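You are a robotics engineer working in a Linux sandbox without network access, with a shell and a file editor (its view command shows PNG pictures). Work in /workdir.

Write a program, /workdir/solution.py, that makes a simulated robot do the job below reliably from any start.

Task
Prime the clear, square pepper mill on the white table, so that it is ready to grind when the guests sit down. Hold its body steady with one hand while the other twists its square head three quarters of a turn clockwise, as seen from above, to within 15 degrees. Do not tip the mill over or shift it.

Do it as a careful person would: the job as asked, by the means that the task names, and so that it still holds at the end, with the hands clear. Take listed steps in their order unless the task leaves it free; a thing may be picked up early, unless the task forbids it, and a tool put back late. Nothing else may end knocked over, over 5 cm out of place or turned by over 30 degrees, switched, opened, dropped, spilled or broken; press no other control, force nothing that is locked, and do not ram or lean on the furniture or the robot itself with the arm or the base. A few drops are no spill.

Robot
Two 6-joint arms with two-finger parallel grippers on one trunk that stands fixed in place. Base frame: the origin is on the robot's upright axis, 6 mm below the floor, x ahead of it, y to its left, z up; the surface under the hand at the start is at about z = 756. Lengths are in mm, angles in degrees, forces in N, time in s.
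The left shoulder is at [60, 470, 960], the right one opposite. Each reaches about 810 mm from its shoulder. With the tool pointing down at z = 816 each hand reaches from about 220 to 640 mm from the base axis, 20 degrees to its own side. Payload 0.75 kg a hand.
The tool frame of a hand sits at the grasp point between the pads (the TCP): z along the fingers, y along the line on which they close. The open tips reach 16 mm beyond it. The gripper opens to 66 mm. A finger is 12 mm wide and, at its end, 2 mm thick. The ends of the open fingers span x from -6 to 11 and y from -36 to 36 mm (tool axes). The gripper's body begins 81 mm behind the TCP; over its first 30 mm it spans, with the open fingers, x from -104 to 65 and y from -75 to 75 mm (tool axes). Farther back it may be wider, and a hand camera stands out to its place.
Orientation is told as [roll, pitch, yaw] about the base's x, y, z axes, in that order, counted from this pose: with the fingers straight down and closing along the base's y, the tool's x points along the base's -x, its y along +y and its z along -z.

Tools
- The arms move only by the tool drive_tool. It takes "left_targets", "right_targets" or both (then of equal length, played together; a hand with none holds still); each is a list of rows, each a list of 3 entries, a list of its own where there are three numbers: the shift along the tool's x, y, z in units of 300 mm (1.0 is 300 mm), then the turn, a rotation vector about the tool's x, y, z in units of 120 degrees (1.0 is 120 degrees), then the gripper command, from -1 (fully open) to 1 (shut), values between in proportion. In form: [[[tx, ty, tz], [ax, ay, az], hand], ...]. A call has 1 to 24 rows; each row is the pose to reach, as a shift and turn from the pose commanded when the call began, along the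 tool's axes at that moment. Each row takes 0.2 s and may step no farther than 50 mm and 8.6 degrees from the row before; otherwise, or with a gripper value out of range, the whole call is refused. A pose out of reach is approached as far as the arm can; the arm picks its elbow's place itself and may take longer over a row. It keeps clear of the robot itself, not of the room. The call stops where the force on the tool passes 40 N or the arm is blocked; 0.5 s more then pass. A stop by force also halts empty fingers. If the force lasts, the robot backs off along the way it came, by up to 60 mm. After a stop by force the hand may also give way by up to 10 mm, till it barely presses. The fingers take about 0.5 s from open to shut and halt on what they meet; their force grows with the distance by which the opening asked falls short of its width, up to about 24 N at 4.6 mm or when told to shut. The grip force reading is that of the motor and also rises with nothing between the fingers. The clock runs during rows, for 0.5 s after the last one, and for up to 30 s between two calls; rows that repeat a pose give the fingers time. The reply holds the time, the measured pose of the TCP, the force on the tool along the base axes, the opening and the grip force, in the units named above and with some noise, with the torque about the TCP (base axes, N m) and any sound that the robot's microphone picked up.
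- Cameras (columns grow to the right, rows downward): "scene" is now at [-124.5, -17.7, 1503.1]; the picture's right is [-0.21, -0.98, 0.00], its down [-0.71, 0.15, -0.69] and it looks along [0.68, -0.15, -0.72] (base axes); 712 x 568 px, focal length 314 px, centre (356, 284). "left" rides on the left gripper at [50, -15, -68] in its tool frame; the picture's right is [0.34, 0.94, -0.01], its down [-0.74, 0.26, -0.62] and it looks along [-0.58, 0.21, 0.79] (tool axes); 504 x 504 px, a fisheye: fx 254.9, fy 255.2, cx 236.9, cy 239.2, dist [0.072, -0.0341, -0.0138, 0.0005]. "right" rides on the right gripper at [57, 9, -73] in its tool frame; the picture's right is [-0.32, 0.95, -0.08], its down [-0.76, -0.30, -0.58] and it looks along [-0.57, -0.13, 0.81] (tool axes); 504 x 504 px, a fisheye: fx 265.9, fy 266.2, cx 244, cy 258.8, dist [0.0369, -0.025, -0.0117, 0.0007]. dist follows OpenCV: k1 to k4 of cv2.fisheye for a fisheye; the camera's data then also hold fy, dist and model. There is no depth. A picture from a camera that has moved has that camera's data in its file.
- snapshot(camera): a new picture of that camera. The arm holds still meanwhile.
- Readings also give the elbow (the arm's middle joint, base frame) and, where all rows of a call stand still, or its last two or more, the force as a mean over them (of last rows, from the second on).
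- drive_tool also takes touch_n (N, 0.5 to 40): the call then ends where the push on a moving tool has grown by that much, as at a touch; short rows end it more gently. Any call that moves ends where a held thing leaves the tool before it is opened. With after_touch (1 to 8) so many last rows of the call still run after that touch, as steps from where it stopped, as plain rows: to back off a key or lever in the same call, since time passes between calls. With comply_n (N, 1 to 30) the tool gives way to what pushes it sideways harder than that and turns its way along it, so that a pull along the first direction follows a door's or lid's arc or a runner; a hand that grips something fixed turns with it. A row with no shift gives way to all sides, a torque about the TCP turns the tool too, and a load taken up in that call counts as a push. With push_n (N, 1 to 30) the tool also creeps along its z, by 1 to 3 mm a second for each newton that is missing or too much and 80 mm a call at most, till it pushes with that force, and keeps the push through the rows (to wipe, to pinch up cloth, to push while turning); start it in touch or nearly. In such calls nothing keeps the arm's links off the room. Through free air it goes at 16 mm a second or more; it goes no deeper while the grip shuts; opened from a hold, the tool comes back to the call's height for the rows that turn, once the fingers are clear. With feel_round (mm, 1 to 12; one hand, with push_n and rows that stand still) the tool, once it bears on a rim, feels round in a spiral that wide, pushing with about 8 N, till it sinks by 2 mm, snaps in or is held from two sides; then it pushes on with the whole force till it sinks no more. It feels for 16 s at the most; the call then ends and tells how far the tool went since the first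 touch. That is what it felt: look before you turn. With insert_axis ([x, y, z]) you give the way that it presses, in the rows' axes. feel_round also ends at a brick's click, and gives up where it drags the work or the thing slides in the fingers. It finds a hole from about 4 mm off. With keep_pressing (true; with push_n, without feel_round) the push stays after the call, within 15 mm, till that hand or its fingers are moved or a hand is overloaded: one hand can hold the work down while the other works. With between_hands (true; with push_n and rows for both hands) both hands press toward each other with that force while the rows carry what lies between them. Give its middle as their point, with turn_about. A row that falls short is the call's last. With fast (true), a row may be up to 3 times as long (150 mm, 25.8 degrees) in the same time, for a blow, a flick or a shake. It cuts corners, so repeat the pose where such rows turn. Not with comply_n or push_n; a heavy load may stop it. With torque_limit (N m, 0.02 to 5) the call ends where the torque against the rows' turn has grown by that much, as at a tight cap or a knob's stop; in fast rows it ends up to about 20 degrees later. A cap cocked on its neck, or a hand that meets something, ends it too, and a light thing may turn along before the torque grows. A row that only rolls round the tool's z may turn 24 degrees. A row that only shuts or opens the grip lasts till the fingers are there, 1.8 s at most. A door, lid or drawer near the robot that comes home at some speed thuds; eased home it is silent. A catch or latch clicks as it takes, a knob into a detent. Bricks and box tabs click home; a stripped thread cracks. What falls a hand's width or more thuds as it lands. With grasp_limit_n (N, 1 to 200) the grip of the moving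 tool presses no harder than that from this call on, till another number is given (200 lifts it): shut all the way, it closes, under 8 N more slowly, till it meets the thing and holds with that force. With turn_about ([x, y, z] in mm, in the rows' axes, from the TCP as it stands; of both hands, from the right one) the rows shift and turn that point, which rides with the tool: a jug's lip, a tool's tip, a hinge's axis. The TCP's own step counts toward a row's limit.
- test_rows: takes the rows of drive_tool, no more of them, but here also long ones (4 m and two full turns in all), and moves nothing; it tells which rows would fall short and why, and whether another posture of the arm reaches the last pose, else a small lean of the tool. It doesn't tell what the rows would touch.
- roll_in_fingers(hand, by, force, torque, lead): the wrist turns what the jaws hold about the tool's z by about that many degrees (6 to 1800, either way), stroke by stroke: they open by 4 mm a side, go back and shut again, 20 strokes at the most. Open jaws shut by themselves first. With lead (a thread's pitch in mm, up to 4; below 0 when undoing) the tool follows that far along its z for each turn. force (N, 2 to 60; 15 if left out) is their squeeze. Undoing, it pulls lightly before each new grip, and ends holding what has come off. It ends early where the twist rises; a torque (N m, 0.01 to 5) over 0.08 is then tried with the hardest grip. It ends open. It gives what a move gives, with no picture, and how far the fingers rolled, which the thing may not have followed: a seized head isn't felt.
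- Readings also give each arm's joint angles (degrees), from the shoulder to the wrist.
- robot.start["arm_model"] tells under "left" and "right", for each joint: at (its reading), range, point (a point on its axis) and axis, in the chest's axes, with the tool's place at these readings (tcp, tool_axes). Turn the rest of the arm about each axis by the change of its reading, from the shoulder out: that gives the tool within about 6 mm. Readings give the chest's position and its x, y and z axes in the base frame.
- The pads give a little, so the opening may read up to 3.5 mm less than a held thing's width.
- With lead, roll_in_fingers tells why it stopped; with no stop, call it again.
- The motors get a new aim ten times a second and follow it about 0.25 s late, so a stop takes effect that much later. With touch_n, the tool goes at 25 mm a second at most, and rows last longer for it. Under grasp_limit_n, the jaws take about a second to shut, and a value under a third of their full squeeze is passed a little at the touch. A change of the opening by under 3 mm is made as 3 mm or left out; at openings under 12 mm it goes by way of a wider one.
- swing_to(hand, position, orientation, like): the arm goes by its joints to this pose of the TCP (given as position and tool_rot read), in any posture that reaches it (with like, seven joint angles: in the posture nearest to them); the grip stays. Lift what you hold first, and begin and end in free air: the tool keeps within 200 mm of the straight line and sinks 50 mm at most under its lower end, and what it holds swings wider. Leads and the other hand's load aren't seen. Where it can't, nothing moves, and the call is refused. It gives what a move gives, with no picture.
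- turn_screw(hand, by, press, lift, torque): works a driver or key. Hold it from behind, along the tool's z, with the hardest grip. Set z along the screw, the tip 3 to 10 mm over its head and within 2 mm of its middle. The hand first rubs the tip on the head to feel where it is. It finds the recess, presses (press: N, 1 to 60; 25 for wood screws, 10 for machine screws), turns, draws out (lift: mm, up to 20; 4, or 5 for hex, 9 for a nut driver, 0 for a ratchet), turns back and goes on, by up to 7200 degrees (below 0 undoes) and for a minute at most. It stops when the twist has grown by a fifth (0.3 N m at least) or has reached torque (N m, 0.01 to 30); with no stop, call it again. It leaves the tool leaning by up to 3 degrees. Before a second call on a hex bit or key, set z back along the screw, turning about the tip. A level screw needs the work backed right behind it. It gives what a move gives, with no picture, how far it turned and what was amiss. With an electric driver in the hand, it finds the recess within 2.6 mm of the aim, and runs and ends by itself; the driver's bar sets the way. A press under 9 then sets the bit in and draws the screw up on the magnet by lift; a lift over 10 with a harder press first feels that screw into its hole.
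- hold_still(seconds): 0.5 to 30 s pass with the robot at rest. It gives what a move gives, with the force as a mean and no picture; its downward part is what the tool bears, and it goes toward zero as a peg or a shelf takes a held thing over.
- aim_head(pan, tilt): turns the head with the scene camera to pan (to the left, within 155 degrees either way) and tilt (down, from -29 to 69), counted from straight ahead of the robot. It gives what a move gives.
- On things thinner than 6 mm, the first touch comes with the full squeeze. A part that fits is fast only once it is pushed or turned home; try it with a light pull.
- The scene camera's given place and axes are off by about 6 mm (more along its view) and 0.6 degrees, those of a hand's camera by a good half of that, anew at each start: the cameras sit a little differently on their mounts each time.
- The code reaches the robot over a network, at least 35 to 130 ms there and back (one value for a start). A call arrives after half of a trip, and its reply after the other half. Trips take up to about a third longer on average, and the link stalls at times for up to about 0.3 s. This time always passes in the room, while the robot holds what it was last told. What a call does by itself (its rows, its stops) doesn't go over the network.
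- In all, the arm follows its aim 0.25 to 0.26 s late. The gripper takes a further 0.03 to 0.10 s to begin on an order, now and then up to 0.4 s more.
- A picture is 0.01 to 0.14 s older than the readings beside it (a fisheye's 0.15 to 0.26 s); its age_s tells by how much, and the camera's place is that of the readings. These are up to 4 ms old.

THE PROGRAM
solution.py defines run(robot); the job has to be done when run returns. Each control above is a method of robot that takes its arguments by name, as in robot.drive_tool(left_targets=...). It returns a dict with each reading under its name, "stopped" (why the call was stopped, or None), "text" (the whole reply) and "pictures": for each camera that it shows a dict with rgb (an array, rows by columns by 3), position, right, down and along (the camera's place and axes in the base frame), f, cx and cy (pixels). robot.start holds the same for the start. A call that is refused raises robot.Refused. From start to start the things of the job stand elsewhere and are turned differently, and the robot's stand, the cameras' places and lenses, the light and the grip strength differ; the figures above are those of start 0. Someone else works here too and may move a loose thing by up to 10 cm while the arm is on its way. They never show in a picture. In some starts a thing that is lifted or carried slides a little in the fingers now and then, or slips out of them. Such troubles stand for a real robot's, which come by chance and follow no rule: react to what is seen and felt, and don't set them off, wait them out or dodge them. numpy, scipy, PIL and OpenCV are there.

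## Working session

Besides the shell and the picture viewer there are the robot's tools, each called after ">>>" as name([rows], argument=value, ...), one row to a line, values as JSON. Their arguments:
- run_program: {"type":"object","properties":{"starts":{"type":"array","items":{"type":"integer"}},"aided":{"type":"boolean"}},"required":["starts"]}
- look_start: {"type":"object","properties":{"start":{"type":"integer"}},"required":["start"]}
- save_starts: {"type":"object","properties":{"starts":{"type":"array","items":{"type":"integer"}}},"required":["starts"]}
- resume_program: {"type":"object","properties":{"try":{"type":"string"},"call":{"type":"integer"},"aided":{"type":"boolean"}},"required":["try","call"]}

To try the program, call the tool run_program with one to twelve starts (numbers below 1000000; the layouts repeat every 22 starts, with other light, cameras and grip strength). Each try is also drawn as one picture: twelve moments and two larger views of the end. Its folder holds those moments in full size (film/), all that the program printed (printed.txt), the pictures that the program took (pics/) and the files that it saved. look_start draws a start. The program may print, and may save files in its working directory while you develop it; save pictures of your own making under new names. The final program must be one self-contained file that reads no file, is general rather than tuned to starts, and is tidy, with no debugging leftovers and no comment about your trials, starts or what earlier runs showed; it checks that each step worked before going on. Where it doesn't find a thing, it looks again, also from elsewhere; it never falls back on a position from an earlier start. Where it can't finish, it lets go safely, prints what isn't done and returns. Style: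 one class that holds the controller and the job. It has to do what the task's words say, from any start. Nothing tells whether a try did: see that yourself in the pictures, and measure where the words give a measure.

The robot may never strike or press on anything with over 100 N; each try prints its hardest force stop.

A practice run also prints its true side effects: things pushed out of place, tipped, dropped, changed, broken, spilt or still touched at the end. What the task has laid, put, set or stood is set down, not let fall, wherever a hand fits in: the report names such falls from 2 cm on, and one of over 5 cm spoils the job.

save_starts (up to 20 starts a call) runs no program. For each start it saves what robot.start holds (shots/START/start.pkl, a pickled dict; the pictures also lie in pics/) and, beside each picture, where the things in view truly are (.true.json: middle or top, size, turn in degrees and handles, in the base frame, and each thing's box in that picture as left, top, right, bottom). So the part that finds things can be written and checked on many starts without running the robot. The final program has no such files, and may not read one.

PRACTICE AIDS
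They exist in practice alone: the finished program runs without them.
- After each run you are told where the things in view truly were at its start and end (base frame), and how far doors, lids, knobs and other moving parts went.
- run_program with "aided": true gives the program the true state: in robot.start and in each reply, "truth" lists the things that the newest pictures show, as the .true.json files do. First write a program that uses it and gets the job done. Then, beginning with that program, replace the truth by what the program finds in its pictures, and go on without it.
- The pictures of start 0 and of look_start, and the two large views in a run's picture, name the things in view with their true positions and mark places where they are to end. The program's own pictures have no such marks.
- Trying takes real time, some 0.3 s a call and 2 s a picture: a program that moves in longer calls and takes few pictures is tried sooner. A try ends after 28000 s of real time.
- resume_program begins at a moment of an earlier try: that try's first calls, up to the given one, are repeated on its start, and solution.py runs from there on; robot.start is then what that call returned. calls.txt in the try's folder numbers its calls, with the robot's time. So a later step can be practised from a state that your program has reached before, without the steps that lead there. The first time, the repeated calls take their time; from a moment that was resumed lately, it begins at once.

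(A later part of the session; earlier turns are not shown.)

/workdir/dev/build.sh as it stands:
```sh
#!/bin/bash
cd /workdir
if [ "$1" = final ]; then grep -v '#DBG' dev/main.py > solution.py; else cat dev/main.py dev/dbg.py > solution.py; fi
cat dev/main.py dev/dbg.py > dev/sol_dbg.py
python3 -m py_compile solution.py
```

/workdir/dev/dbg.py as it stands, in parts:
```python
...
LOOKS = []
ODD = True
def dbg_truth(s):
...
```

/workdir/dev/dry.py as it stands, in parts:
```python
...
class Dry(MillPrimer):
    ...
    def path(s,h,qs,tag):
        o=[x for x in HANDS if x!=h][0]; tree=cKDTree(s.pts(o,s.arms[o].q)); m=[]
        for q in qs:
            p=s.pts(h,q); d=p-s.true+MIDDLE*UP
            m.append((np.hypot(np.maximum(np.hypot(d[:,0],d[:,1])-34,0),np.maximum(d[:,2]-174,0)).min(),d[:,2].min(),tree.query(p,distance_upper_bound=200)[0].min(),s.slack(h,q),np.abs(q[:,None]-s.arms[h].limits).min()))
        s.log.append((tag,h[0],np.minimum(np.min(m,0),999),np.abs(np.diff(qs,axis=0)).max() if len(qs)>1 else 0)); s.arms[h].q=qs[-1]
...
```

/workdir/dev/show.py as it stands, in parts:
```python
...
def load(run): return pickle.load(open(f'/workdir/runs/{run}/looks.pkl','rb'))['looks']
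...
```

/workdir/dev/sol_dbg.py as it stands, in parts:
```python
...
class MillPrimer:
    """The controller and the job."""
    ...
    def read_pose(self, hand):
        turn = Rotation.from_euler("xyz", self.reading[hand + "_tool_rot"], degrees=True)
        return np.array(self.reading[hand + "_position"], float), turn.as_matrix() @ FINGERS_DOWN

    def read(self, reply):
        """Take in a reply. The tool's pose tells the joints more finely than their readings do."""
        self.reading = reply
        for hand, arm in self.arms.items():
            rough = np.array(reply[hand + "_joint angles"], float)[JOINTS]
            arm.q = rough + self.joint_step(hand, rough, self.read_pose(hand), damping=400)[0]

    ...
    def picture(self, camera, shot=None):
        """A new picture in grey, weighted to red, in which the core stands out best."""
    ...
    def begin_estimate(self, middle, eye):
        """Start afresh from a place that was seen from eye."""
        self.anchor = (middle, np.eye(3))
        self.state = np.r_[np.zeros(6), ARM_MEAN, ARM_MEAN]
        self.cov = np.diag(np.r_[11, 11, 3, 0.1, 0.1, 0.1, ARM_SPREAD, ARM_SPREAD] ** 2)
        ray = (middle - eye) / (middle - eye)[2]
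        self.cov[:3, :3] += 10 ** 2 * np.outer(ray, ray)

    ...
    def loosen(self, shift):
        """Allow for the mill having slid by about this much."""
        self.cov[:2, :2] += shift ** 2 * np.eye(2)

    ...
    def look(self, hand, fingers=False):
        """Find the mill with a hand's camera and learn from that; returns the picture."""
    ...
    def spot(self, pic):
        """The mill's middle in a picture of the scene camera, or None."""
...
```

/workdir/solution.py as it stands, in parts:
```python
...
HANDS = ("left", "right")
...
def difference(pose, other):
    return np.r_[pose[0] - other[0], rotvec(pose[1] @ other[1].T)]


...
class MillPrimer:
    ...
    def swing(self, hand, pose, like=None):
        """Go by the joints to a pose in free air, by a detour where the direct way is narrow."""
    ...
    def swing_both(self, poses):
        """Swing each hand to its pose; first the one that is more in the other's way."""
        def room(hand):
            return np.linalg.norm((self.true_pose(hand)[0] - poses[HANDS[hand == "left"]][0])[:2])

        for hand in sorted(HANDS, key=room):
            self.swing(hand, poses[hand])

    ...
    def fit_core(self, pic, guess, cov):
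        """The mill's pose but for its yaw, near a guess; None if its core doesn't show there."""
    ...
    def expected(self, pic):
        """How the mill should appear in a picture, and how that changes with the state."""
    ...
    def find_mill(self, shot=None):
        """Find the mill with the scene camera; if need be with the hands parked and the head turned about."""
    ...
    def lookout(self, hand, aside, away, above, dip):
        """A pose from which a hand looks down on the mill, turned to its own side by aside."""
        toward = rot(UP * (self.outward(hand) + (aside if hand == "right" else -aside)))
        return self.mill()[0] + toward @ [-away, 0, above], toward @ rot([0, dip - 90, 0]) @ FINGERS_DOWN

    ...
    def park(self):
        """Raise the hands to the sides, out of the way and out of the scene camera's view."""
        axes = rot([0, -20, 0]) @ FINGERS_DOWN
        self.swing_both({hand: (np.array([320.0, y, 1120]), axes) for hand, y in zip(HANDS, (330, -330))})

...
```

```bash
cd /workdir && python3 dev/show.py 009_start13:3,21,22,40,41,42 && grep -l "out of reach" runs/*/calls.txt runs/*/printed.txt; head -c 1500 runs/009_start13/calls.txt; grep -E "^ look" runs/009_start13/printed.txt | cut -c1-120
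```

```text
1 1.9 s swing_to
2 3.6 s swing_to
3 3.7 s snapshot
4 4.1 s snapshot
5 5.9 s swing_to
6 6.0 s snapshot
7 8.6 s swing_to
8 8.7 s snapshot
9 9.1 s snapshot
10 10.7 s swing_to
11 10.8 s snapshot
12 13.3 s swing_to
13 13.4 s snapshot
14 13.9 s snapshot
15 23.0 s swing_to
16 25.1 s swing_to
17 25.1 s snapshot
18 25.6 s snapshot
19 27.5 s drive_tool
20 27.6 s snapshot
21 30.1 s swing_to
22 32.0 s swing_to
23 32.0 s snapshot
24 33.2 s drive_tool
25 34.2 s drive_tool
26 34.4 s snapshot
27 35.6 s drive_tool
28 35.7 s snapshot
29 39.0 s drive_tool
30 39.0 s snapshot
31 39.5 s snapshot
32 41.4 s drive_tool
33 41.5 s snapshot
34 45.5 s drive_tool
35 47.9 s swing_to
36 50.2 s swing_to
37 53.8 s swing_to
38 54.0 s snapshot
39 55.5 s swing_to
40 56.8 s swing_to
41 56.9 s snapshot
42 57.3 s snapshot
43 59.0 s swing_to
44 59.1 s snapshot
45 61.8 s swing_to
46 61.8 s snapshot
47 62.3 s snapshot
48 64.0 s swing_to
49 64.0 s snapshot
50 66.5 s swing_to
51 66.6 s snapshot
52 67.1 s snapshot
53 79.7 s swing_to
54 79.7 s snapshot
55 80.2 s snapshot
56 82.2 s drive_tool
57 82.3 s snapshot
58 84.8 s swing_to
59 86.7 s swing_to
60 86.8 s snapshot
61 88.2 s drive_tool
62 89.1 s drive_tool
63 89.2 s snapshot
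64 90.3 s drive_tool
65 90.3 s snapshot
66 91.6 s drive_tool
67 91.7 s snapshot
68 92.1 s snapshot
69 94.3 s drive_tool
70 94.3 s snapshot
71 94.8 s snapshot
72 96.0 s drive_tool
73 98.2 s drive_tool
74 99.5 s drive_tool
75 99.6 s snapshot
76 101.9 s drive_tool
77 104.5 s drive_tool
78 106.0 s drive_ look l #1 miss [ 10.1  -4.9 -26.2   2.7  -1.3  -1.8] surprise 3 core 0.56 0.55
 look r #2 miss [  2.0   2.0 -17.2  -1.1   0.4   0.3] surprise 1 core 0.56 0.57
 look l #3 miss [ -1.5  -6.6  -1.8  -0.3   0.0   0.2] surprise 2 core 0.56 0.54
 look l #4 miss [  2.4  -4.7   3.4  -0.6   0.1   0.6] surprise 4 core 0.59 0.58
 look r #5 miss [  1.6   2.3  -3.8  -0.1   0.0   0.0] surprise 0 core 0.58 0.57
 look r #6 miss [  1.7   3.9  -0.4   0.0   0.1  -0.2] surprise 1 core 0.56 0.52
 look r #7 miss [ -0.4   3.2   2.8   0.3  -0.2  -0.4] surprise 2 core 0.59 0.60
 look l #8 miss [ -0.4   2.0  -0.9  -0.0  -0.1  -0.0] surprise 2 core 0.59 0.59
 look r #9 miss [ -0.4  -1.4  -0.3  -0.0  -0.1   0.0] surprise 1 core 0.60 0.60
 look l #10 miss [  2.0  -3.5  -4.3  -1.5  -0.6   0.2] surprise 2 core 0.55 0.52
 look l #11 miss [  2.1   5.1   5.2   0.2  -0.5  -0.1] surprise 13 core 0.56 0.55
 look r #12 miss [  3.1  -5.5   2.5  -0.8  -0.6  -0.1] surprise 2 core 0.50 0.44
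 look r #13 miss [  2.6  -0.9  -0.7  -0.2  -0.2   0.0] surprise 5 core 0.52 0.42
 look r #14 miss [  1.7  -0.3  -0.4  -0.1  -0.1   0.0] surprise 2 core 0.51 0.43
 look r #15 miss [  2.2  -0.1  -2.1  -0.1   0.0  -0.1] surprise 4 core 0.32 0.26
 look l #16 miss [  0.7   4.8   1.5   0.5  -0.2   0.1] surprise 3 core 0.55 0.54
 look r #17 LOST 0.27 0.24
 look l #19 miss [ -4.7 -21.4 -36.1   2.6  -1.0  -3.8] surprise 8 core 0.55 0.57
 look r #20 miss [  4.2   7.8 -14.8  -0.6  -0.0   0.5] surprise 1 core 0.56 0.55
 look l #21 miss [ 13.8   4.7   7.7  -0.1   0.2   1.1] surprise 10 core 0.52 0.48
 look l #22 miss [ 19.9  14.5 -11.2   0.9  -1.0  -1.9] surprise 42 core 0.58 0.59
 look r #23 miss [  1.3   1.8  -2.8  -0.1   0.1  -0.0] surprise 0 core 0.57 0.56
 look r #24 miss [  0.7   2.4   0.9  -0.0  -0.2  -0.1] surprise 1 core 0.56 0.52
 look r #25 miss [  0.5   3.2   2.8   0.3  -0.1  -0.5] surprise 2 core 0.60 0.60
 look l #26 miss [  0.4   3.7  -9.9   1.2   1.9  -0.3] surprise 36 core 0.59 0.59
 look r #27 miss [ -0.6  -2.9  -1.6  -0.2  -0.3   0.1] surprise 6 core 0.60 0.60
 look l #28 miss [-11.1  -5.9  -4.0   0.7   4.9  -0.3] surprise 33 core 0.52 0.51
 look l #29 miss [ -3.4  -5.6  -3.5   1.0   4.1   0.4] surprise 37 core 0.54 0.55
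 look r #30 miss [  3.8  -1.7  -5.9  -0.3   0.6  -0.1] surprise 6 core 0.50 0.39
 look r #31 miss [  3.2   1.1  -0.0   0.1   0.1  -0.0] surprise 1 core 0.53 0.44
 look r #32 miss [  2.6   1.1  -0.1   0.0   0.0   0.0] surprise 1 core 0.54 0.45
 look r #33 miss [  1.9   0.7  -0.1   0.1   0.1  -0.0] surprise 0 core 0.54 0.45
 look l #34 miss [ -2.0  -4.4  -0.6   0.7   3.1   0.2] surprise 23 core 0.55 0.55
 look r #35 miss [  1.8   0.8  -0.2   0.2  -0.0  -0.0] surprise 0 core 0.53 0.45
 look l #36 miss [ -3.1  -4.7   0.4   0.3   2.3   0.1] surprise 25 core 0.56 0.51
 look r #37 miss [  5.3  -0.6  -0.4  -0.0   0.7  -0.0] surprise 2 core 0.47 0.39
 look l #39 miss [ 12.1  -6.2 -26.5   2.3  -1.1  -1.6] surprise 3 core 0.57 0.57
 look r #40 miss [  2.0  -1.2 -32.8  -2.3   1.6  -0.1] surprise 3 core 0.52 0.48
 look l #41 miss [ -1.3  -6.8   1.4  -0.1  -0.4   0.1] surprise 3 core 0.53 0.51
 look l #42 miss [  4.3  -2.3   0.6  -0.3  -0.1   0.2] surprise 2 core 0.59 0.59
 look r #43 miss [  4.3   5.8   9.2   0.9  -1.0   0.3] surprise 50 core 0.55 0.56
 look r #44 miss [  7.0   9.1   9.5   0.2  -0.5  -1.4] surprise 12 core 0.57 0.55
 look r #45 miss [ 16.8   1.2   5.6   0.5  -2.1  -0.7] surprise 27 core 0.58 0.60
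 look l #46 miss [ -1.0   0.6  -0.3   0.0  -0.0  -0.0] surprise 1 core 0.59 0.59
```

View /workdir/dev/v.png

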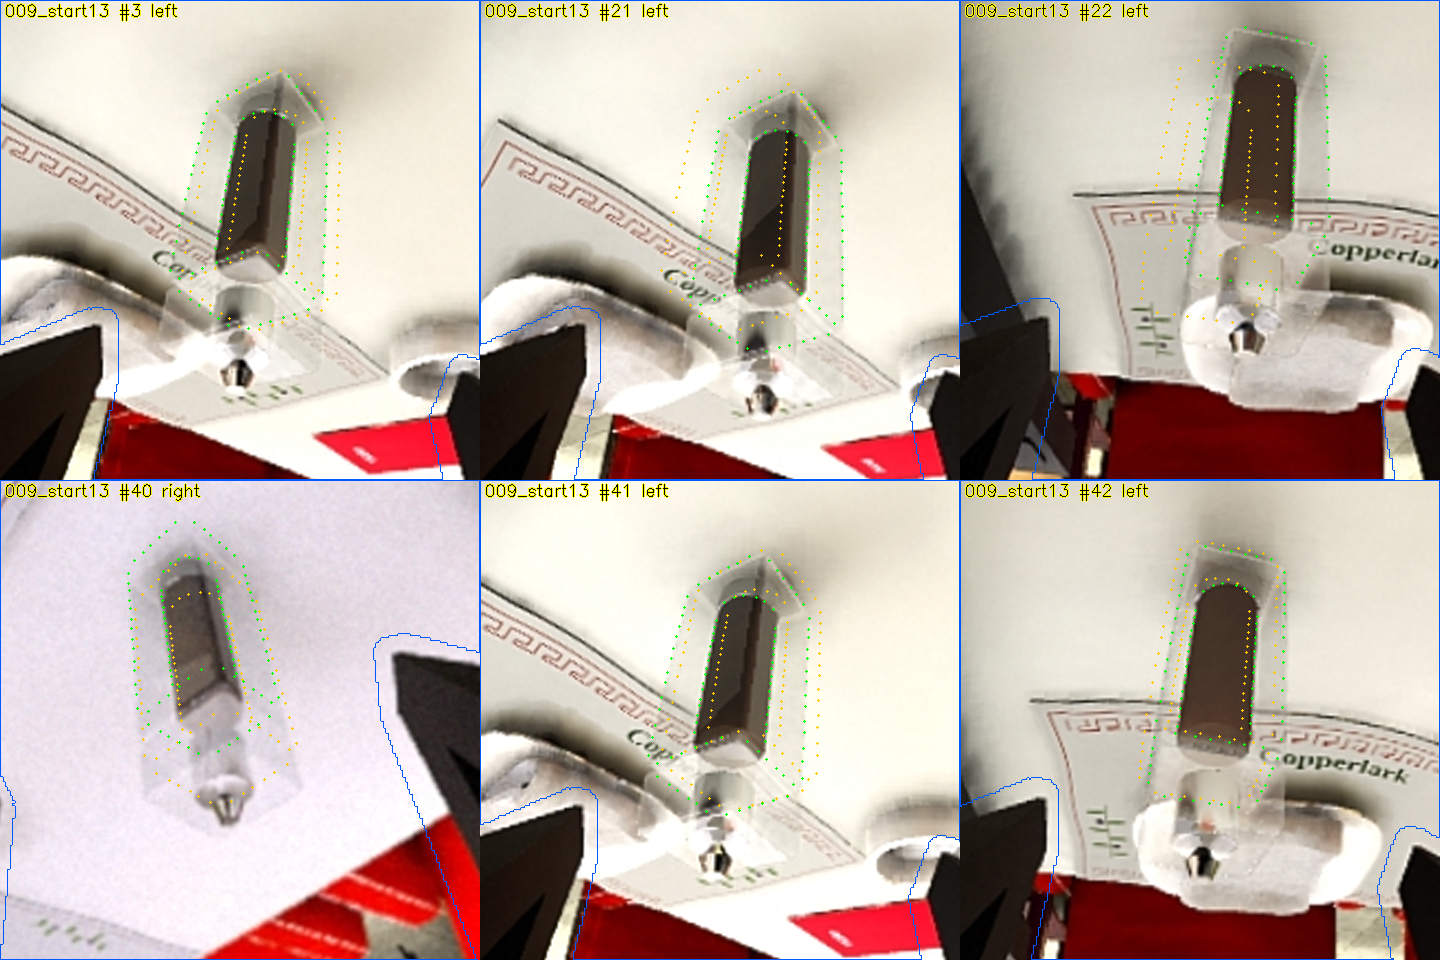

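```bash
cd /workdir && nproc && free -g | head -2 && cat > dev/replay.py <<'EOF'
# replay the recorded looks through the filter with several seeds
import os; os.environ['OMP_NUM_THREADS']=os.environ['OPENBLAS_NUM_THREADS']='1'
import sys,glob,io,contextlib; sys.path.insert(0,'/workdir/dev')
import sol_dbg
from sol_dbg import *
from multiprocessing import Pool
cv2.setNumThreads(1)
def one(a):
    run,seed=a
    D=pickle.load(open(run+'/looks.pkl','rb')); cur={}
    j=MillPrimer(SimpleNamespace(start=D['start'],snapshot=lambda camera:dict(pictures={camera:cur['shot']})))
    j.random=np.random.default_rng(seed); out={}; k=0
    def log(s,pic,guess,pose,surprise): out[cur['i']]=(pose,surprise,s.dbg_core[1],guess,pic.camera)
    sol_dbg.dbg_look=log; sol_dbg.dbg_shot=lambda *a:None
    with contextlib.redirect_stdout(io.StringIO()):
        for i,L in enumerate(D['looks']):
            cur.update(L,i=i); j.read(L['reading'])
            if L['hand']=='scene':
                p=j.picture('scene'); m=j.spot(p); k=0
                if m is not None: j.begin_estimate(m,p.place)
                continue
            if 1 in L['grips'] or (i and 1 in D['looks'][i-1]['grips']): j.loosen(4)
            high=j.read_pose(L['hand'])[1][2,2]<-0.7
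            try: j.look(L['hand'],fingers=high)
            except j.Lost: pass
    return out
if __name__=='__main__':
    runs=sorted(sum((glob.glob(f'/workdir/runs/{a}') for a in sys.argv[2:]),[])); runs=[r for r in runs if os.path.exists(r+'/looks.pkl')]; n=int(sys.argv[1])
    with Pool() as P: R=P.map(one,[(r,s) for r in runs for s in range(n)],1)
    pickle.dump((runs,n,R),open('/tmp/replay.pkl','wb'))
    tot=bad=0; S=[]
    for k,r in enumerate(runs):
        Rs=R[k*n:k*n+n]; msgs=[]
        for i in Rs[0]:
            ps=[x[i][0][0] for x in Rs if x[i][0] is not None]
            for s,x in enumerate(Rs):
                tot+=1
                if x[i][0] is None: msgs.append('#%d/s%d LOST %.2f'%(i,s,x[i][2])); continue
                d=np.linalg.norm(x[i][0][0]-np.median(ps,0)); S.append(x[i][1])
                if d>6 or x[i][1]>18: msgs.append('#%d/s%d d%.0f s%.0f c%.2f'%(i,s,d,x[i][1],x[i][2])); bad+=1
        print(os.path.basename(r),'; '.join(msgs))
    print(bad,'of',tot,'surprise quantiles',np.quantile(S,[.5,.9,.99]))
EOF
time python3 dev/replay.py 3 '009_*'
```

```text
2
               total        used        free      shared  buff/cache   available
Mem:               3           0           3           0           0           3
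009_start1 
009_start11 
009_start13 #10/s0 d7 s1 c0.48; #17/s0 LOST 0.24; #17/s1 LOST 0.21; #17/s2 LOST 0.24; #22/s0 d0 s43 c0.59; #22/s1 d0 s42 c0.59; #22/s2 d0 s42 c0.59; #26/s0 d0 s36 c0.59; #26/s1 d0 s37 c0.59; #26/s2 d0 s36 c0.59; #28/s0 d0 s33 c0.51; #28/s1 d0 s33 c0.51; #28/s2 d0 s33 c0.51; #29/s0 d0 s38 c0.55; #29/s1 d0 s36 c0.55; #29/s2 d0 s37 c0.55; #34/s0 d0 s23 c0.55; #34/s1 d0 s23 c0.55; #34/s2 d0 s24 c0.55; #36/s0 d0 s25 c0.52; #36/s1 d0 s24 c0.51; #36/s2 d0 s25 c0.51
009_start15 
009_start16 
009_start17 
009_start19 #19/s0 LOST 0.23; #19/s1 LOST 0.23; #19/s2 LOST 0.23
009_start21 #16/s1 d7 s10 c0.44
009_start3 #10/s0 d0 s19 c0.54; #10/s1 d0 s19 c0.54; #10/s2 d0 s19 c0.54
009_start5 
009_start7 
009_start8 
23 of 1023 surprise quantiles [  1.2   4.8  32.5]
real	2m39.906s
user	5m8.956s
sys	0m5.617s
```

```bash
cd /workdir && python3 dev/show.py 009_start13:1,19,15,17 009_start3:10 009_start19:19 && grep -B8 -A3 "#19 " runs/009_start13/printed.txt | cut -c1-220;  grep -B4 -A3 "#1 " runs/009_start13/printed.txt | cut -c1-220; sed -n 3,12p runs/009_start13/printed.txt >/dev/null; python3 - <<'EOF'
import pickle
L=pickle.load(open('/workdir/runs/009_start13/looks.pkl','rb'))['looks']
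for i in (1,3,4,19,21,22,39,41,42): print(i,L[i]['reading']['left_joint angles'],L[i]['reading']['left_position'],L[i]['shot']['age_s'],L[i]['shot']['position'])
EOF
```

```text
 move l t 45.5 err [ -0.3   0.4   3.0  -0.3  -0.0  -0.0] dq [ -0.1  -0.3   0.1  -0.0  -0.3   0.1] --+--+ w 66.0 66.0 F 17 MILL [351, -11, 804] yaw -93.0 tilt 0 head 0.0
swing r t 47.9 err [  5.0   0.2  10.7   1.3  -0.2  -0.5] dq [ -0.7  -0.8  -0.6   1.2   0.2  -1.2] ----++ w 66.0 66.0 F 10 MILL [351, -11, 804] yaw -93.0 tilt 0 head 0.0
swing r t 50.2 err [ -0.1  -7.6  11.5   0.5  -1.8  -1.3] dq [ -0.7  -1.4  -0.7  -0.8   0.4   0.4] ----++ w 66.0 66.0 F 10 MILL [351, -11, 804] yaw -93.0 tilt 0 head 0.0
swing l t 53.8 err [ -2.2   1.1   5.1  -0.8  -1.0  -0.1] dq [  0.0  -1.1   0.1   0.1  -0.3  -0.0] +--+++ w 66.0 66.0 F  9 MILL [351, -11, 804] yaw -93.0 tilt 0 head 0.0
 spot [343.5  -3.5 821.0] 0.57 next 0.33 2544
swing r t 55.5 err [  2.9  -0.7  -5.0  -0.7   0.1  -0.2] dq [ -0.3   0.7  -0.0  -0.3  -0.0   0.0] ++++-- w 66.0 66.0 F  7 MILL [351, -11, 804] yaw -93.0 tilt 0 head 0.0
swing l t 56.8 err [  0.9   1.5   0.7   0.0  -0.2   0.3] dq [ -0.1  -0.2   0.1  -0.3  -0.0   0.2] ++++-- w 66.0 66.0 F  7 MILL [351, -11, 804] yaw -93.0 tilt 0 head 0.0
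fingers left [  1.2  -0.2  -4.9] 0.5978893
 look l #19 miss [ -4.7 -21.4 -36.1   2.6  -1.0  -3.8] surprise 8 core 0.55 0.57
fingers right [ -0.4  -0.0  -5.0] 0.6000001
 look r #20 miss [  4.2   7.8 -14.8  -0.6  -0.0   0.5] surprise 1 core 0.56 0.55
swing l t 59.0 err [  0.0   0.3   0.2   0.0   0.1   0.2] dq [ -0.0  -0.0  -0.1   0.2   0.2   0.0] +++--+ w 66.0 66.0 F  7 MILL [351, -11, 804] yaw -93.0 tilt 0 head 0.0
 spot [343.5  -3.5 821.0] 0.58 next 0.41 3480
swing l t  1.9 err [  0.3   0.4   4.3  -0.5  -0.2   0.1] dq [ -0.1  -0.5  -0.2   0.1   0.2  -0.1] --+.-- w 66.0 66.0 F 16 MILL [351, -11, 804] yaw -93.0 tilt 0 head 0.0
swing r t  3.6 err [  0.0  -0.7   5.9   0.7  -0.4  -0.4] dq [ -0.0  -0.8  -0.1  -0.1   0.1   0.4] --+.-- w 66.0 66.0 F 15 MILL [351, -11, 804] yaw -93.0 tilt 0 head 0.0
fingers left [  0.8  -1.1  -4.6] 0.59949064
 look l #1 miss [ 10.1  -4.9 -26.2   2.7  -1.3  -1.8] surprise 3 core 0.56 0.55
fingers right [ -1.0  -0.4  -5.7] 0.6000001
 look r #2 miss [  2.0   2.0 -17.2  -1.1   0.4   0.3] surprise 1 core 0.56 0.57
swing l t  5.9 err [ -0.5   0.5   0.8  -0.2   0.2   0.0] dq [ -0.1  -0.2   0.2   0.3  -0.1  -0.1] +++--+ w 66.0 66.0 F  7 MILL [351, -11, 804] yaw -93.0 tilt 0 head 0.0
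1 [58.9, -4.6, 0.0, 105.5, 0.1, 57.5, -0.2] [267.8, 124.1, 1021.5] 0.241 [ 221.3  180.4 1066.7]
3 [69.3, 2.4, 0.0, 112.5, -26.2, 35.0, 39.9] [266.4, 67.4, 969.5] 0.242 [201.1 117.6 995. ]
4 [42.4, 9.1, 0.0, 104.2, 32.3, 46.8, -67.1] [346.2, 103.1, 961.1] 0.262 [334.9 183.2 990.7]
19 [59.0, -4.3, 0.0, 105.7, -0.2, 57.4, 0.2] [268.4, 124.9, 1018.2] 0.26 [ 221.4  180.  1063.6]
21 [70.6, 3.8, 0.0, 112.0, -25.5, 34.3, 38.8] [256.3, 58.2, 961.6] 0.235 [193.6 110.4 988. ]
22 [43.0, 9.5, 0.0, 101.7, 34.6, 49.7, -69.9] [339.3, 90.8, 973.6] 0.258 [ 333.7  171.9 1000.8]
39 [58.8, -4.1, 0.0, 105.5, 0.4, 57.2, -0.4] [268.5, 122.9, 1018.2] 0.241 [ 221.9  179.  1063.8]
41 [68.6, 3.0, 0.0, 112.0, -25.9, 34.6, 39.9] [271.5, 66.1, 968.1] 0.238 [206.3 115.9 993.6]
42 [42.5, 9.5, 0.0, 103.6, 32.2, 46.8, -66.4] [348.3, 101.0, 961.6] 0.232 [336.7 181.  991. ]
```

View /workdir/dev/v.png

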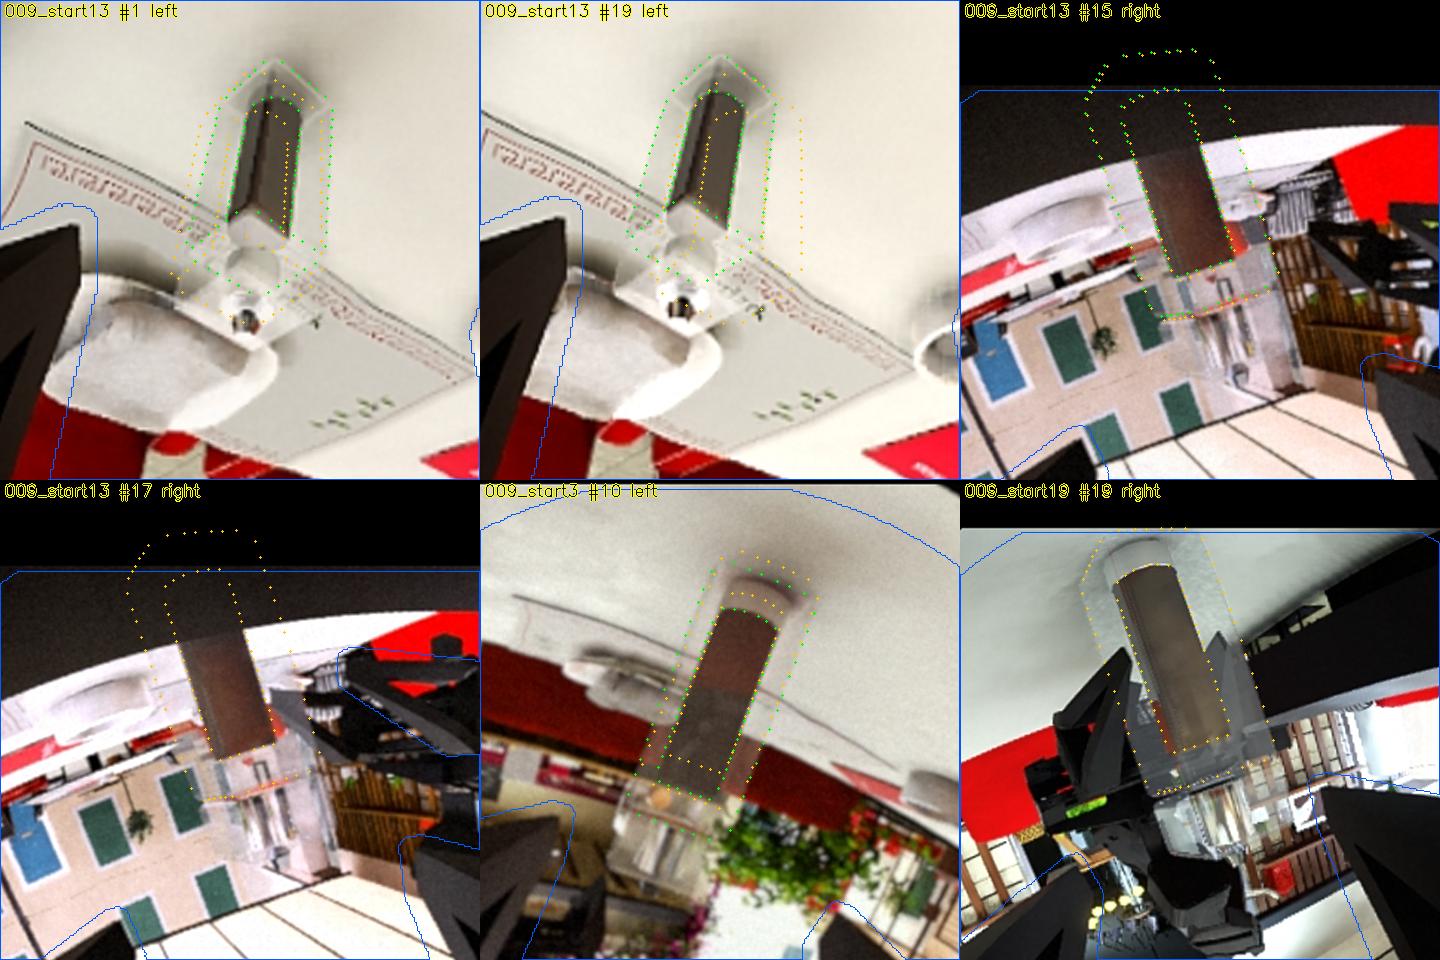

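```bash
cd /workdir && python3 - <<'EOF'
import sys,glob; sys.path.insert(0,'dev')
from sol_dbg import *
for r in ('009_start13','009_start3','009_start16'):
    D=pickle.load(open(f'runs/{r}/looks.pkl','rb')); j=MillPrimer(SimpleNamespace(start=D['start'])); out=[]
    for i,L in enumerate(D['looks']):
        if L['hand']=='scene': continue
        j.read(L['reading']); p,a=j.read_pose(L['hand'])
        out.append('%d:%.1f'%(i,np.linalg.norm(p+a@j.arms[L['hand']].camera-L['shot']['position'])))
    print(r,' '.join(out))
EOF
grep -B3 -A2 "#10 " runs/009_start3/printed.txt | cut -c1-150; grep -B4 -A2 "#40 " runs/009_start13/printed.txt | cut -c1-150; grep -rh "snapshot" runs/00[1-4]*/printed.txt | head -5; grep -rh -i "out of reach" runs/*/printed.txt | head -3 | cut -c1-900
```

```text
009_start13 1:0.3 2:0.7 3:0.9 4:0.5 5:0.1 6:0.3 7:0.3 8:0.4 9:0.2 10:0.7 11:0.4 12:0.2 13:0.5 14:0.5 15:0.2 16:0.5 17:0.1 19:0.5 20:0.5 21:0.4 22:0.5 23:0.5 24:0.5 25:0.4 26:0.5 27:0.4 28:0.7 29:0.4 30:0.3 31:0.4 32:0.4 33:0.4 34:0.4 35:0.4 36:0.3 37:0.4 39:0.4 40:1.4 41:0.4 42:0.6 43:0.3 44:0.4 45:0.3 46:0.4
009_start3 1:0.2 2:0.7 3:0.5 4:0.1 5:0.2 6:1.2 7:0.4 8:0.1 9:0.3 10:0.6 11:0.4 12:0.3 13:0.6 14:0.4 15:0.6 16:0.3 17:0.2 18:0.7 19:0.2 21:0.2 22:1.7 23:0.2 24:0.5 25:0.2 26:0.5 27:0.3 28:0.4
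009_start16 1:0.2 2:0.7 3:0.9 4:0.4 5:0.6 6:0.5 7:0.6 8:0.3 9:0.4 10:0.9 11:0.7 12:0.4 13:0.5 14:0.6 15:0.3 16:0.6 17:0.4 18:0.7 19:0.4 21:0.4 22:0.9 23:0.2 24:0.8 25:0.5 26:0.2 27:0.7 28:0.3
PLAN cost 3.76 hold left hd -65 dip 8/82/5 ease 108 q [ 40  50  94 -34 -52  17] | twist dip 15 span 80 end 25 (0) ease 38 bend -29 gap 29
swing l t 21.6 err [  0.5   0.4   0.5   0.1  -0.2   0.1] dq [ -0.0  -0.1   0.0   0.2   0.1  -0.3] -++--+ w 66.0 66.0 F  7 MILL [475, 9, 820] yaw -65.0
 look r #9 miss [  0.2  -0.9  -0.5  -0.4  -0.3   0.1] surprise 1 core 0.53 0.52
 look l #10 miss [ -6.4  10.8  14.4   1.1   0.5  -0.1] surprise 20 core 0.54 0.54
 move l t 23.8 err [ -0.4   2.1   0.6   0.0  -0.3  -0.0] dq [ -0.3  -0.1   0.3  -0.2  -0.3  -0.4] ++-+-- w 66.0 66.0 F 13 MILL [475, 9, 820] yaw -65.0
 look l #11 miss [ -0.9   1.5  -0.9  -0.2  -0.0   0.0] surprise 1 core 0.53 0.55
swing r t140.2 err [  1.2  -3.9  -5.7  -1.2   0.5  -0.4] dq [ -0.3   0.5   0.3  -0.2   0.5   0.1] ++++-- w 65.8 66.0 F  8 MILL [355, -12, 804] yaw -93
fingers left [  1.0  -0.7  -4.7] 0.59757805
 look l #39 miss [ 12.1  -6.2 -26.5   2.3  -1.1  -1.6] surprise 3 core 0.57 0.57
fingers right [  0.2  -1.7  -6.1] 0.6000001
 look r #40 miss [  2.0  -1.2 -32.8  -2.3   1.6  -0.1] surprise 3 core 0.52 0.48
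swing l t142.5 err [ -0.5   0.0   1.4  -0.1   0.2   0.0] dq [ -0.0  -0.2  -0.1   0.4   0.1  -0.3] +++--+ w 65.8 66.0 F  7 MILL [355, -12, 804] yaw -93
fingers left [  0.8  -0.8  -4.8] 0.5929666
```

```bash
cd /workdir && sed -i 's/^ODD = True/ODD = False/' dev/dbg.py && bash dev/build.sh && cat >> solution.py <<'EOF'
def run(robot):
    j = MillPrimer(robot)
    j.find_mill(robot.start["pictures"]["scene"])
    def series(hand, n=4):
        rs = []
        for k in range(n):
            rs.append(robot.snapshot(camera=hand)); time.sleep(0.15 * k * k)
        print(list(rs[0].keys()))
        for r in rs:
            pic = j.picture(hand, r['pictures'][hand]); guess, jac = j.expected(pic)
            fit = j.fit_core(pic, guess, 2 * jac @ j.cov @ jac.T + np.diag([4, 4, 2, 1, 1, 1]) ** 2)
            print('  t', r.get('t'), 'cam', pic.place, 'miss', difference(fit[0], guess), j.dbg_core)
    j.swing_both({hand: j.lookout(hand, 0, 150, 190, 70) for hand in HANDS})
    series('left', 1)
    for k in range(2):
        j.park()
        j.swing('left', j.lookout('left', 0, 150, 190, 70)); series('left')
        j.swing('left', j.lookout('left', 30 - 45 * k, 115, 160, 55)); series('left', 3)
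        j.swing('left', j.lookout('left', 0, 150, 190, 70)); series('left', 3)
EOF
```

```text
(no output)
```

>>> run_program(starts=[13], aided=true)

```text
start 13: the program ran to its end; ended at 30 s after 33 calls; force stops 0; side effects: none; picture: runs/010_start13/film.png
truly, at the start (base frame, mm): pepper mill middle [351.0, -11.0, 804.0], turned -93.0 degrees; pepper mill head middle [351.0, -11.0, 884.0], turned to 0.0 degrees (shut 0.0, open 360.0); napkin middle [436.0, -296.0, 763.0], its own corners [[497.0, -378.0, 776.0], [397.0, -389.0, 768.0], [398.0, -385.0, 783.0], [478.0, -384.0, 782.0]], 18% lying open; square plate middle [434.0, -298.0, 755.0], turned 8.0 degrees; paper place mat middle [472.0, -266.0, 743.0], its own corners [[250.0, -446.0, 744.0], [702.0, -409.0, 744.0], [687.0, -93.0, 745.0], [236.0, -130.0, 744.0]], 100% lying open
truly, at the end (base frame, mm): pepper mill middle [351.0, -11.0, 804.0], turned -93.0 degrees; pepper mill head middle [351.0, -11.0, 884.0], turned to 0.0 degrees (shut 0.0, open 360.0); napkin middle [436.0, -296.0, 763.0], its own corners [[497.0, -378.0, 776.0], [397.0, -389.0, 768.0], [398.0, -385.0, 783.0], [478.0, -384.0, 782.0]], 18% lying open; square plate middle [434.0, -298.0, 755.0], turned 8.0 degrees; paper place mat middle [472.0, -266.0, 743.0], its own corners [[250.0, -446.0, 744.0], [702.0, -409.0, 744.0], [687.0, -93.0, 745.0], [236.0, -130.0, 744.0]], 100% lying open
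truly, parts that move: pepper mill head turns from 0 (shut) to 360 (open) degrees: 0 at the start, 0 to 0 on the way, 0 at the end
1   2.5  -1.2  -1.7] (np.float64(0.5651084607861212), np.float64(0.5559428172663223))
swing l t 19.5 err [ -2.8   0.9   5.1  -0.7  -0.9  -0.4] dq [  0.1  -1.1   0.1   0.2  -0.2  -0.3] ----++ w 66.0 66.0 F  9 MILL [351, -11, 804] yaw -93.0 tilt 0 head 0.0
swing r t 20.3 err [ -1.0   0.2   0.4   0.2  -0.2  -0.1] dq [  0.2  -0.3   0.2  -0.0  -0.2   0.3] ++--++ w 66.0 66.0 F 15 MILL [351, -11, 804] yaw -93.0 tilt 0 head 0.0
swing l t 21.6 err [  0.7   1.2   1.4  -0.3  -0.4  -0.0] dq [ -0.1  -0.4   0.3  -0.1  -0.3  -0.1] ++++-- w 66.0 66.0 F  7 MILL [351, -11, 804] yaw -93.0 tilt 0 head 0.0
['stopped', 'text', 'taken', 'truth', 'pictures']
  t None cam [221.1 180.5 1063.8] miss [  0.2 -20.3 -36.1   2.9  -1.0  -3.3] (np.float64(0.5435148818328254), np.float64(0.5339798127324127))
  t None cam [220.9 180.3 1063.6] miss [  7.1 -13.0 -32.2   2.5  -1.0  -2.3] (np.float64(0.5644202232112678), np.float64(0.5740319985988712))
  t None cam [220.8 180.2 1063.4] miss [ 11.9  -6.8 -29.2   2.8  -1.1  -1.7] (np.float64(0.5671059334317743), np.float64(0.5745408405942366))
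  t None cam [220.8 180.3 1063.3] miss [ 12.3  -6.4 -29.9   2.7  -0.9  -1.5] (np.float64(0.5636821480023461), np.float64(0.5669878255237233))
swing l t 26.2 err [ -0.8   0.6   0.7   0.0   0.1   0.2] dq [  0.1  -0.2  -0.0   0.1   0.3   0.1] +++--+ w 66.0 66.0 F  8 MILL [351, -11, 804] yaw -93.0 tilt 0 head 0.0
['stopped', 'text', 'taken', 'truth', 'pictures']
  t None cam [195.0 123.2 1014.6] miss [  9.7 -13.8 -23.2   1.7  -1.3  -2.1] (np.float64(0.5396596046448804), np.float64(0.5298304557800294))
  t None cam [195.0 123.2 1014.4] miss [  9.9 -10.7 -23.6   2.0  -1.2  -1.9] (np.float64(0.5231089853147279), np.float64(0.5246299742667142))
  t None cam [194.9 123.2 1013.9] miss [  9.8  -9.1 -23.6   1.9  -1.2  -1.8] (np.float64(0.5313529623100259), np.float64(0.5357313014259022))
swing l t 29.3 err [ -0.3   0.9   3.9  -0.7  -0.5   0.1] dq [  0.0  -0.8   0.4  -0.2  -0.5   0.2] ---++- w 66.0 66.0 F  8 MILL [351, -11, 804] yaw -93.0 tilt 0 head 0.0
['stopped', 'text', 'taken', 'truth', 'pictures']
  t None cam [220.5 181.0 1066.3] miss [  6.3  -6.3 -27.8   1.9  -0.3  -1.3] (np.float64(0.5584168729980197), np.float64(0.5573160594159906))
  t None cam [220.4 181.0 1066.4] miss [ 10.4  -6.5 -30.4   2.3  -1.0  -1.6] (np.float64(0.5502813056709868), np.float64(0.559304402977967))
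  t None cam [220.4 181.0 1066.4] miss [ 12.0  -6.2 -28.0   2.3  -1.1  -1.5] (np.float64(0.5617313438945015), np.float64(0.5671696117101622))
```

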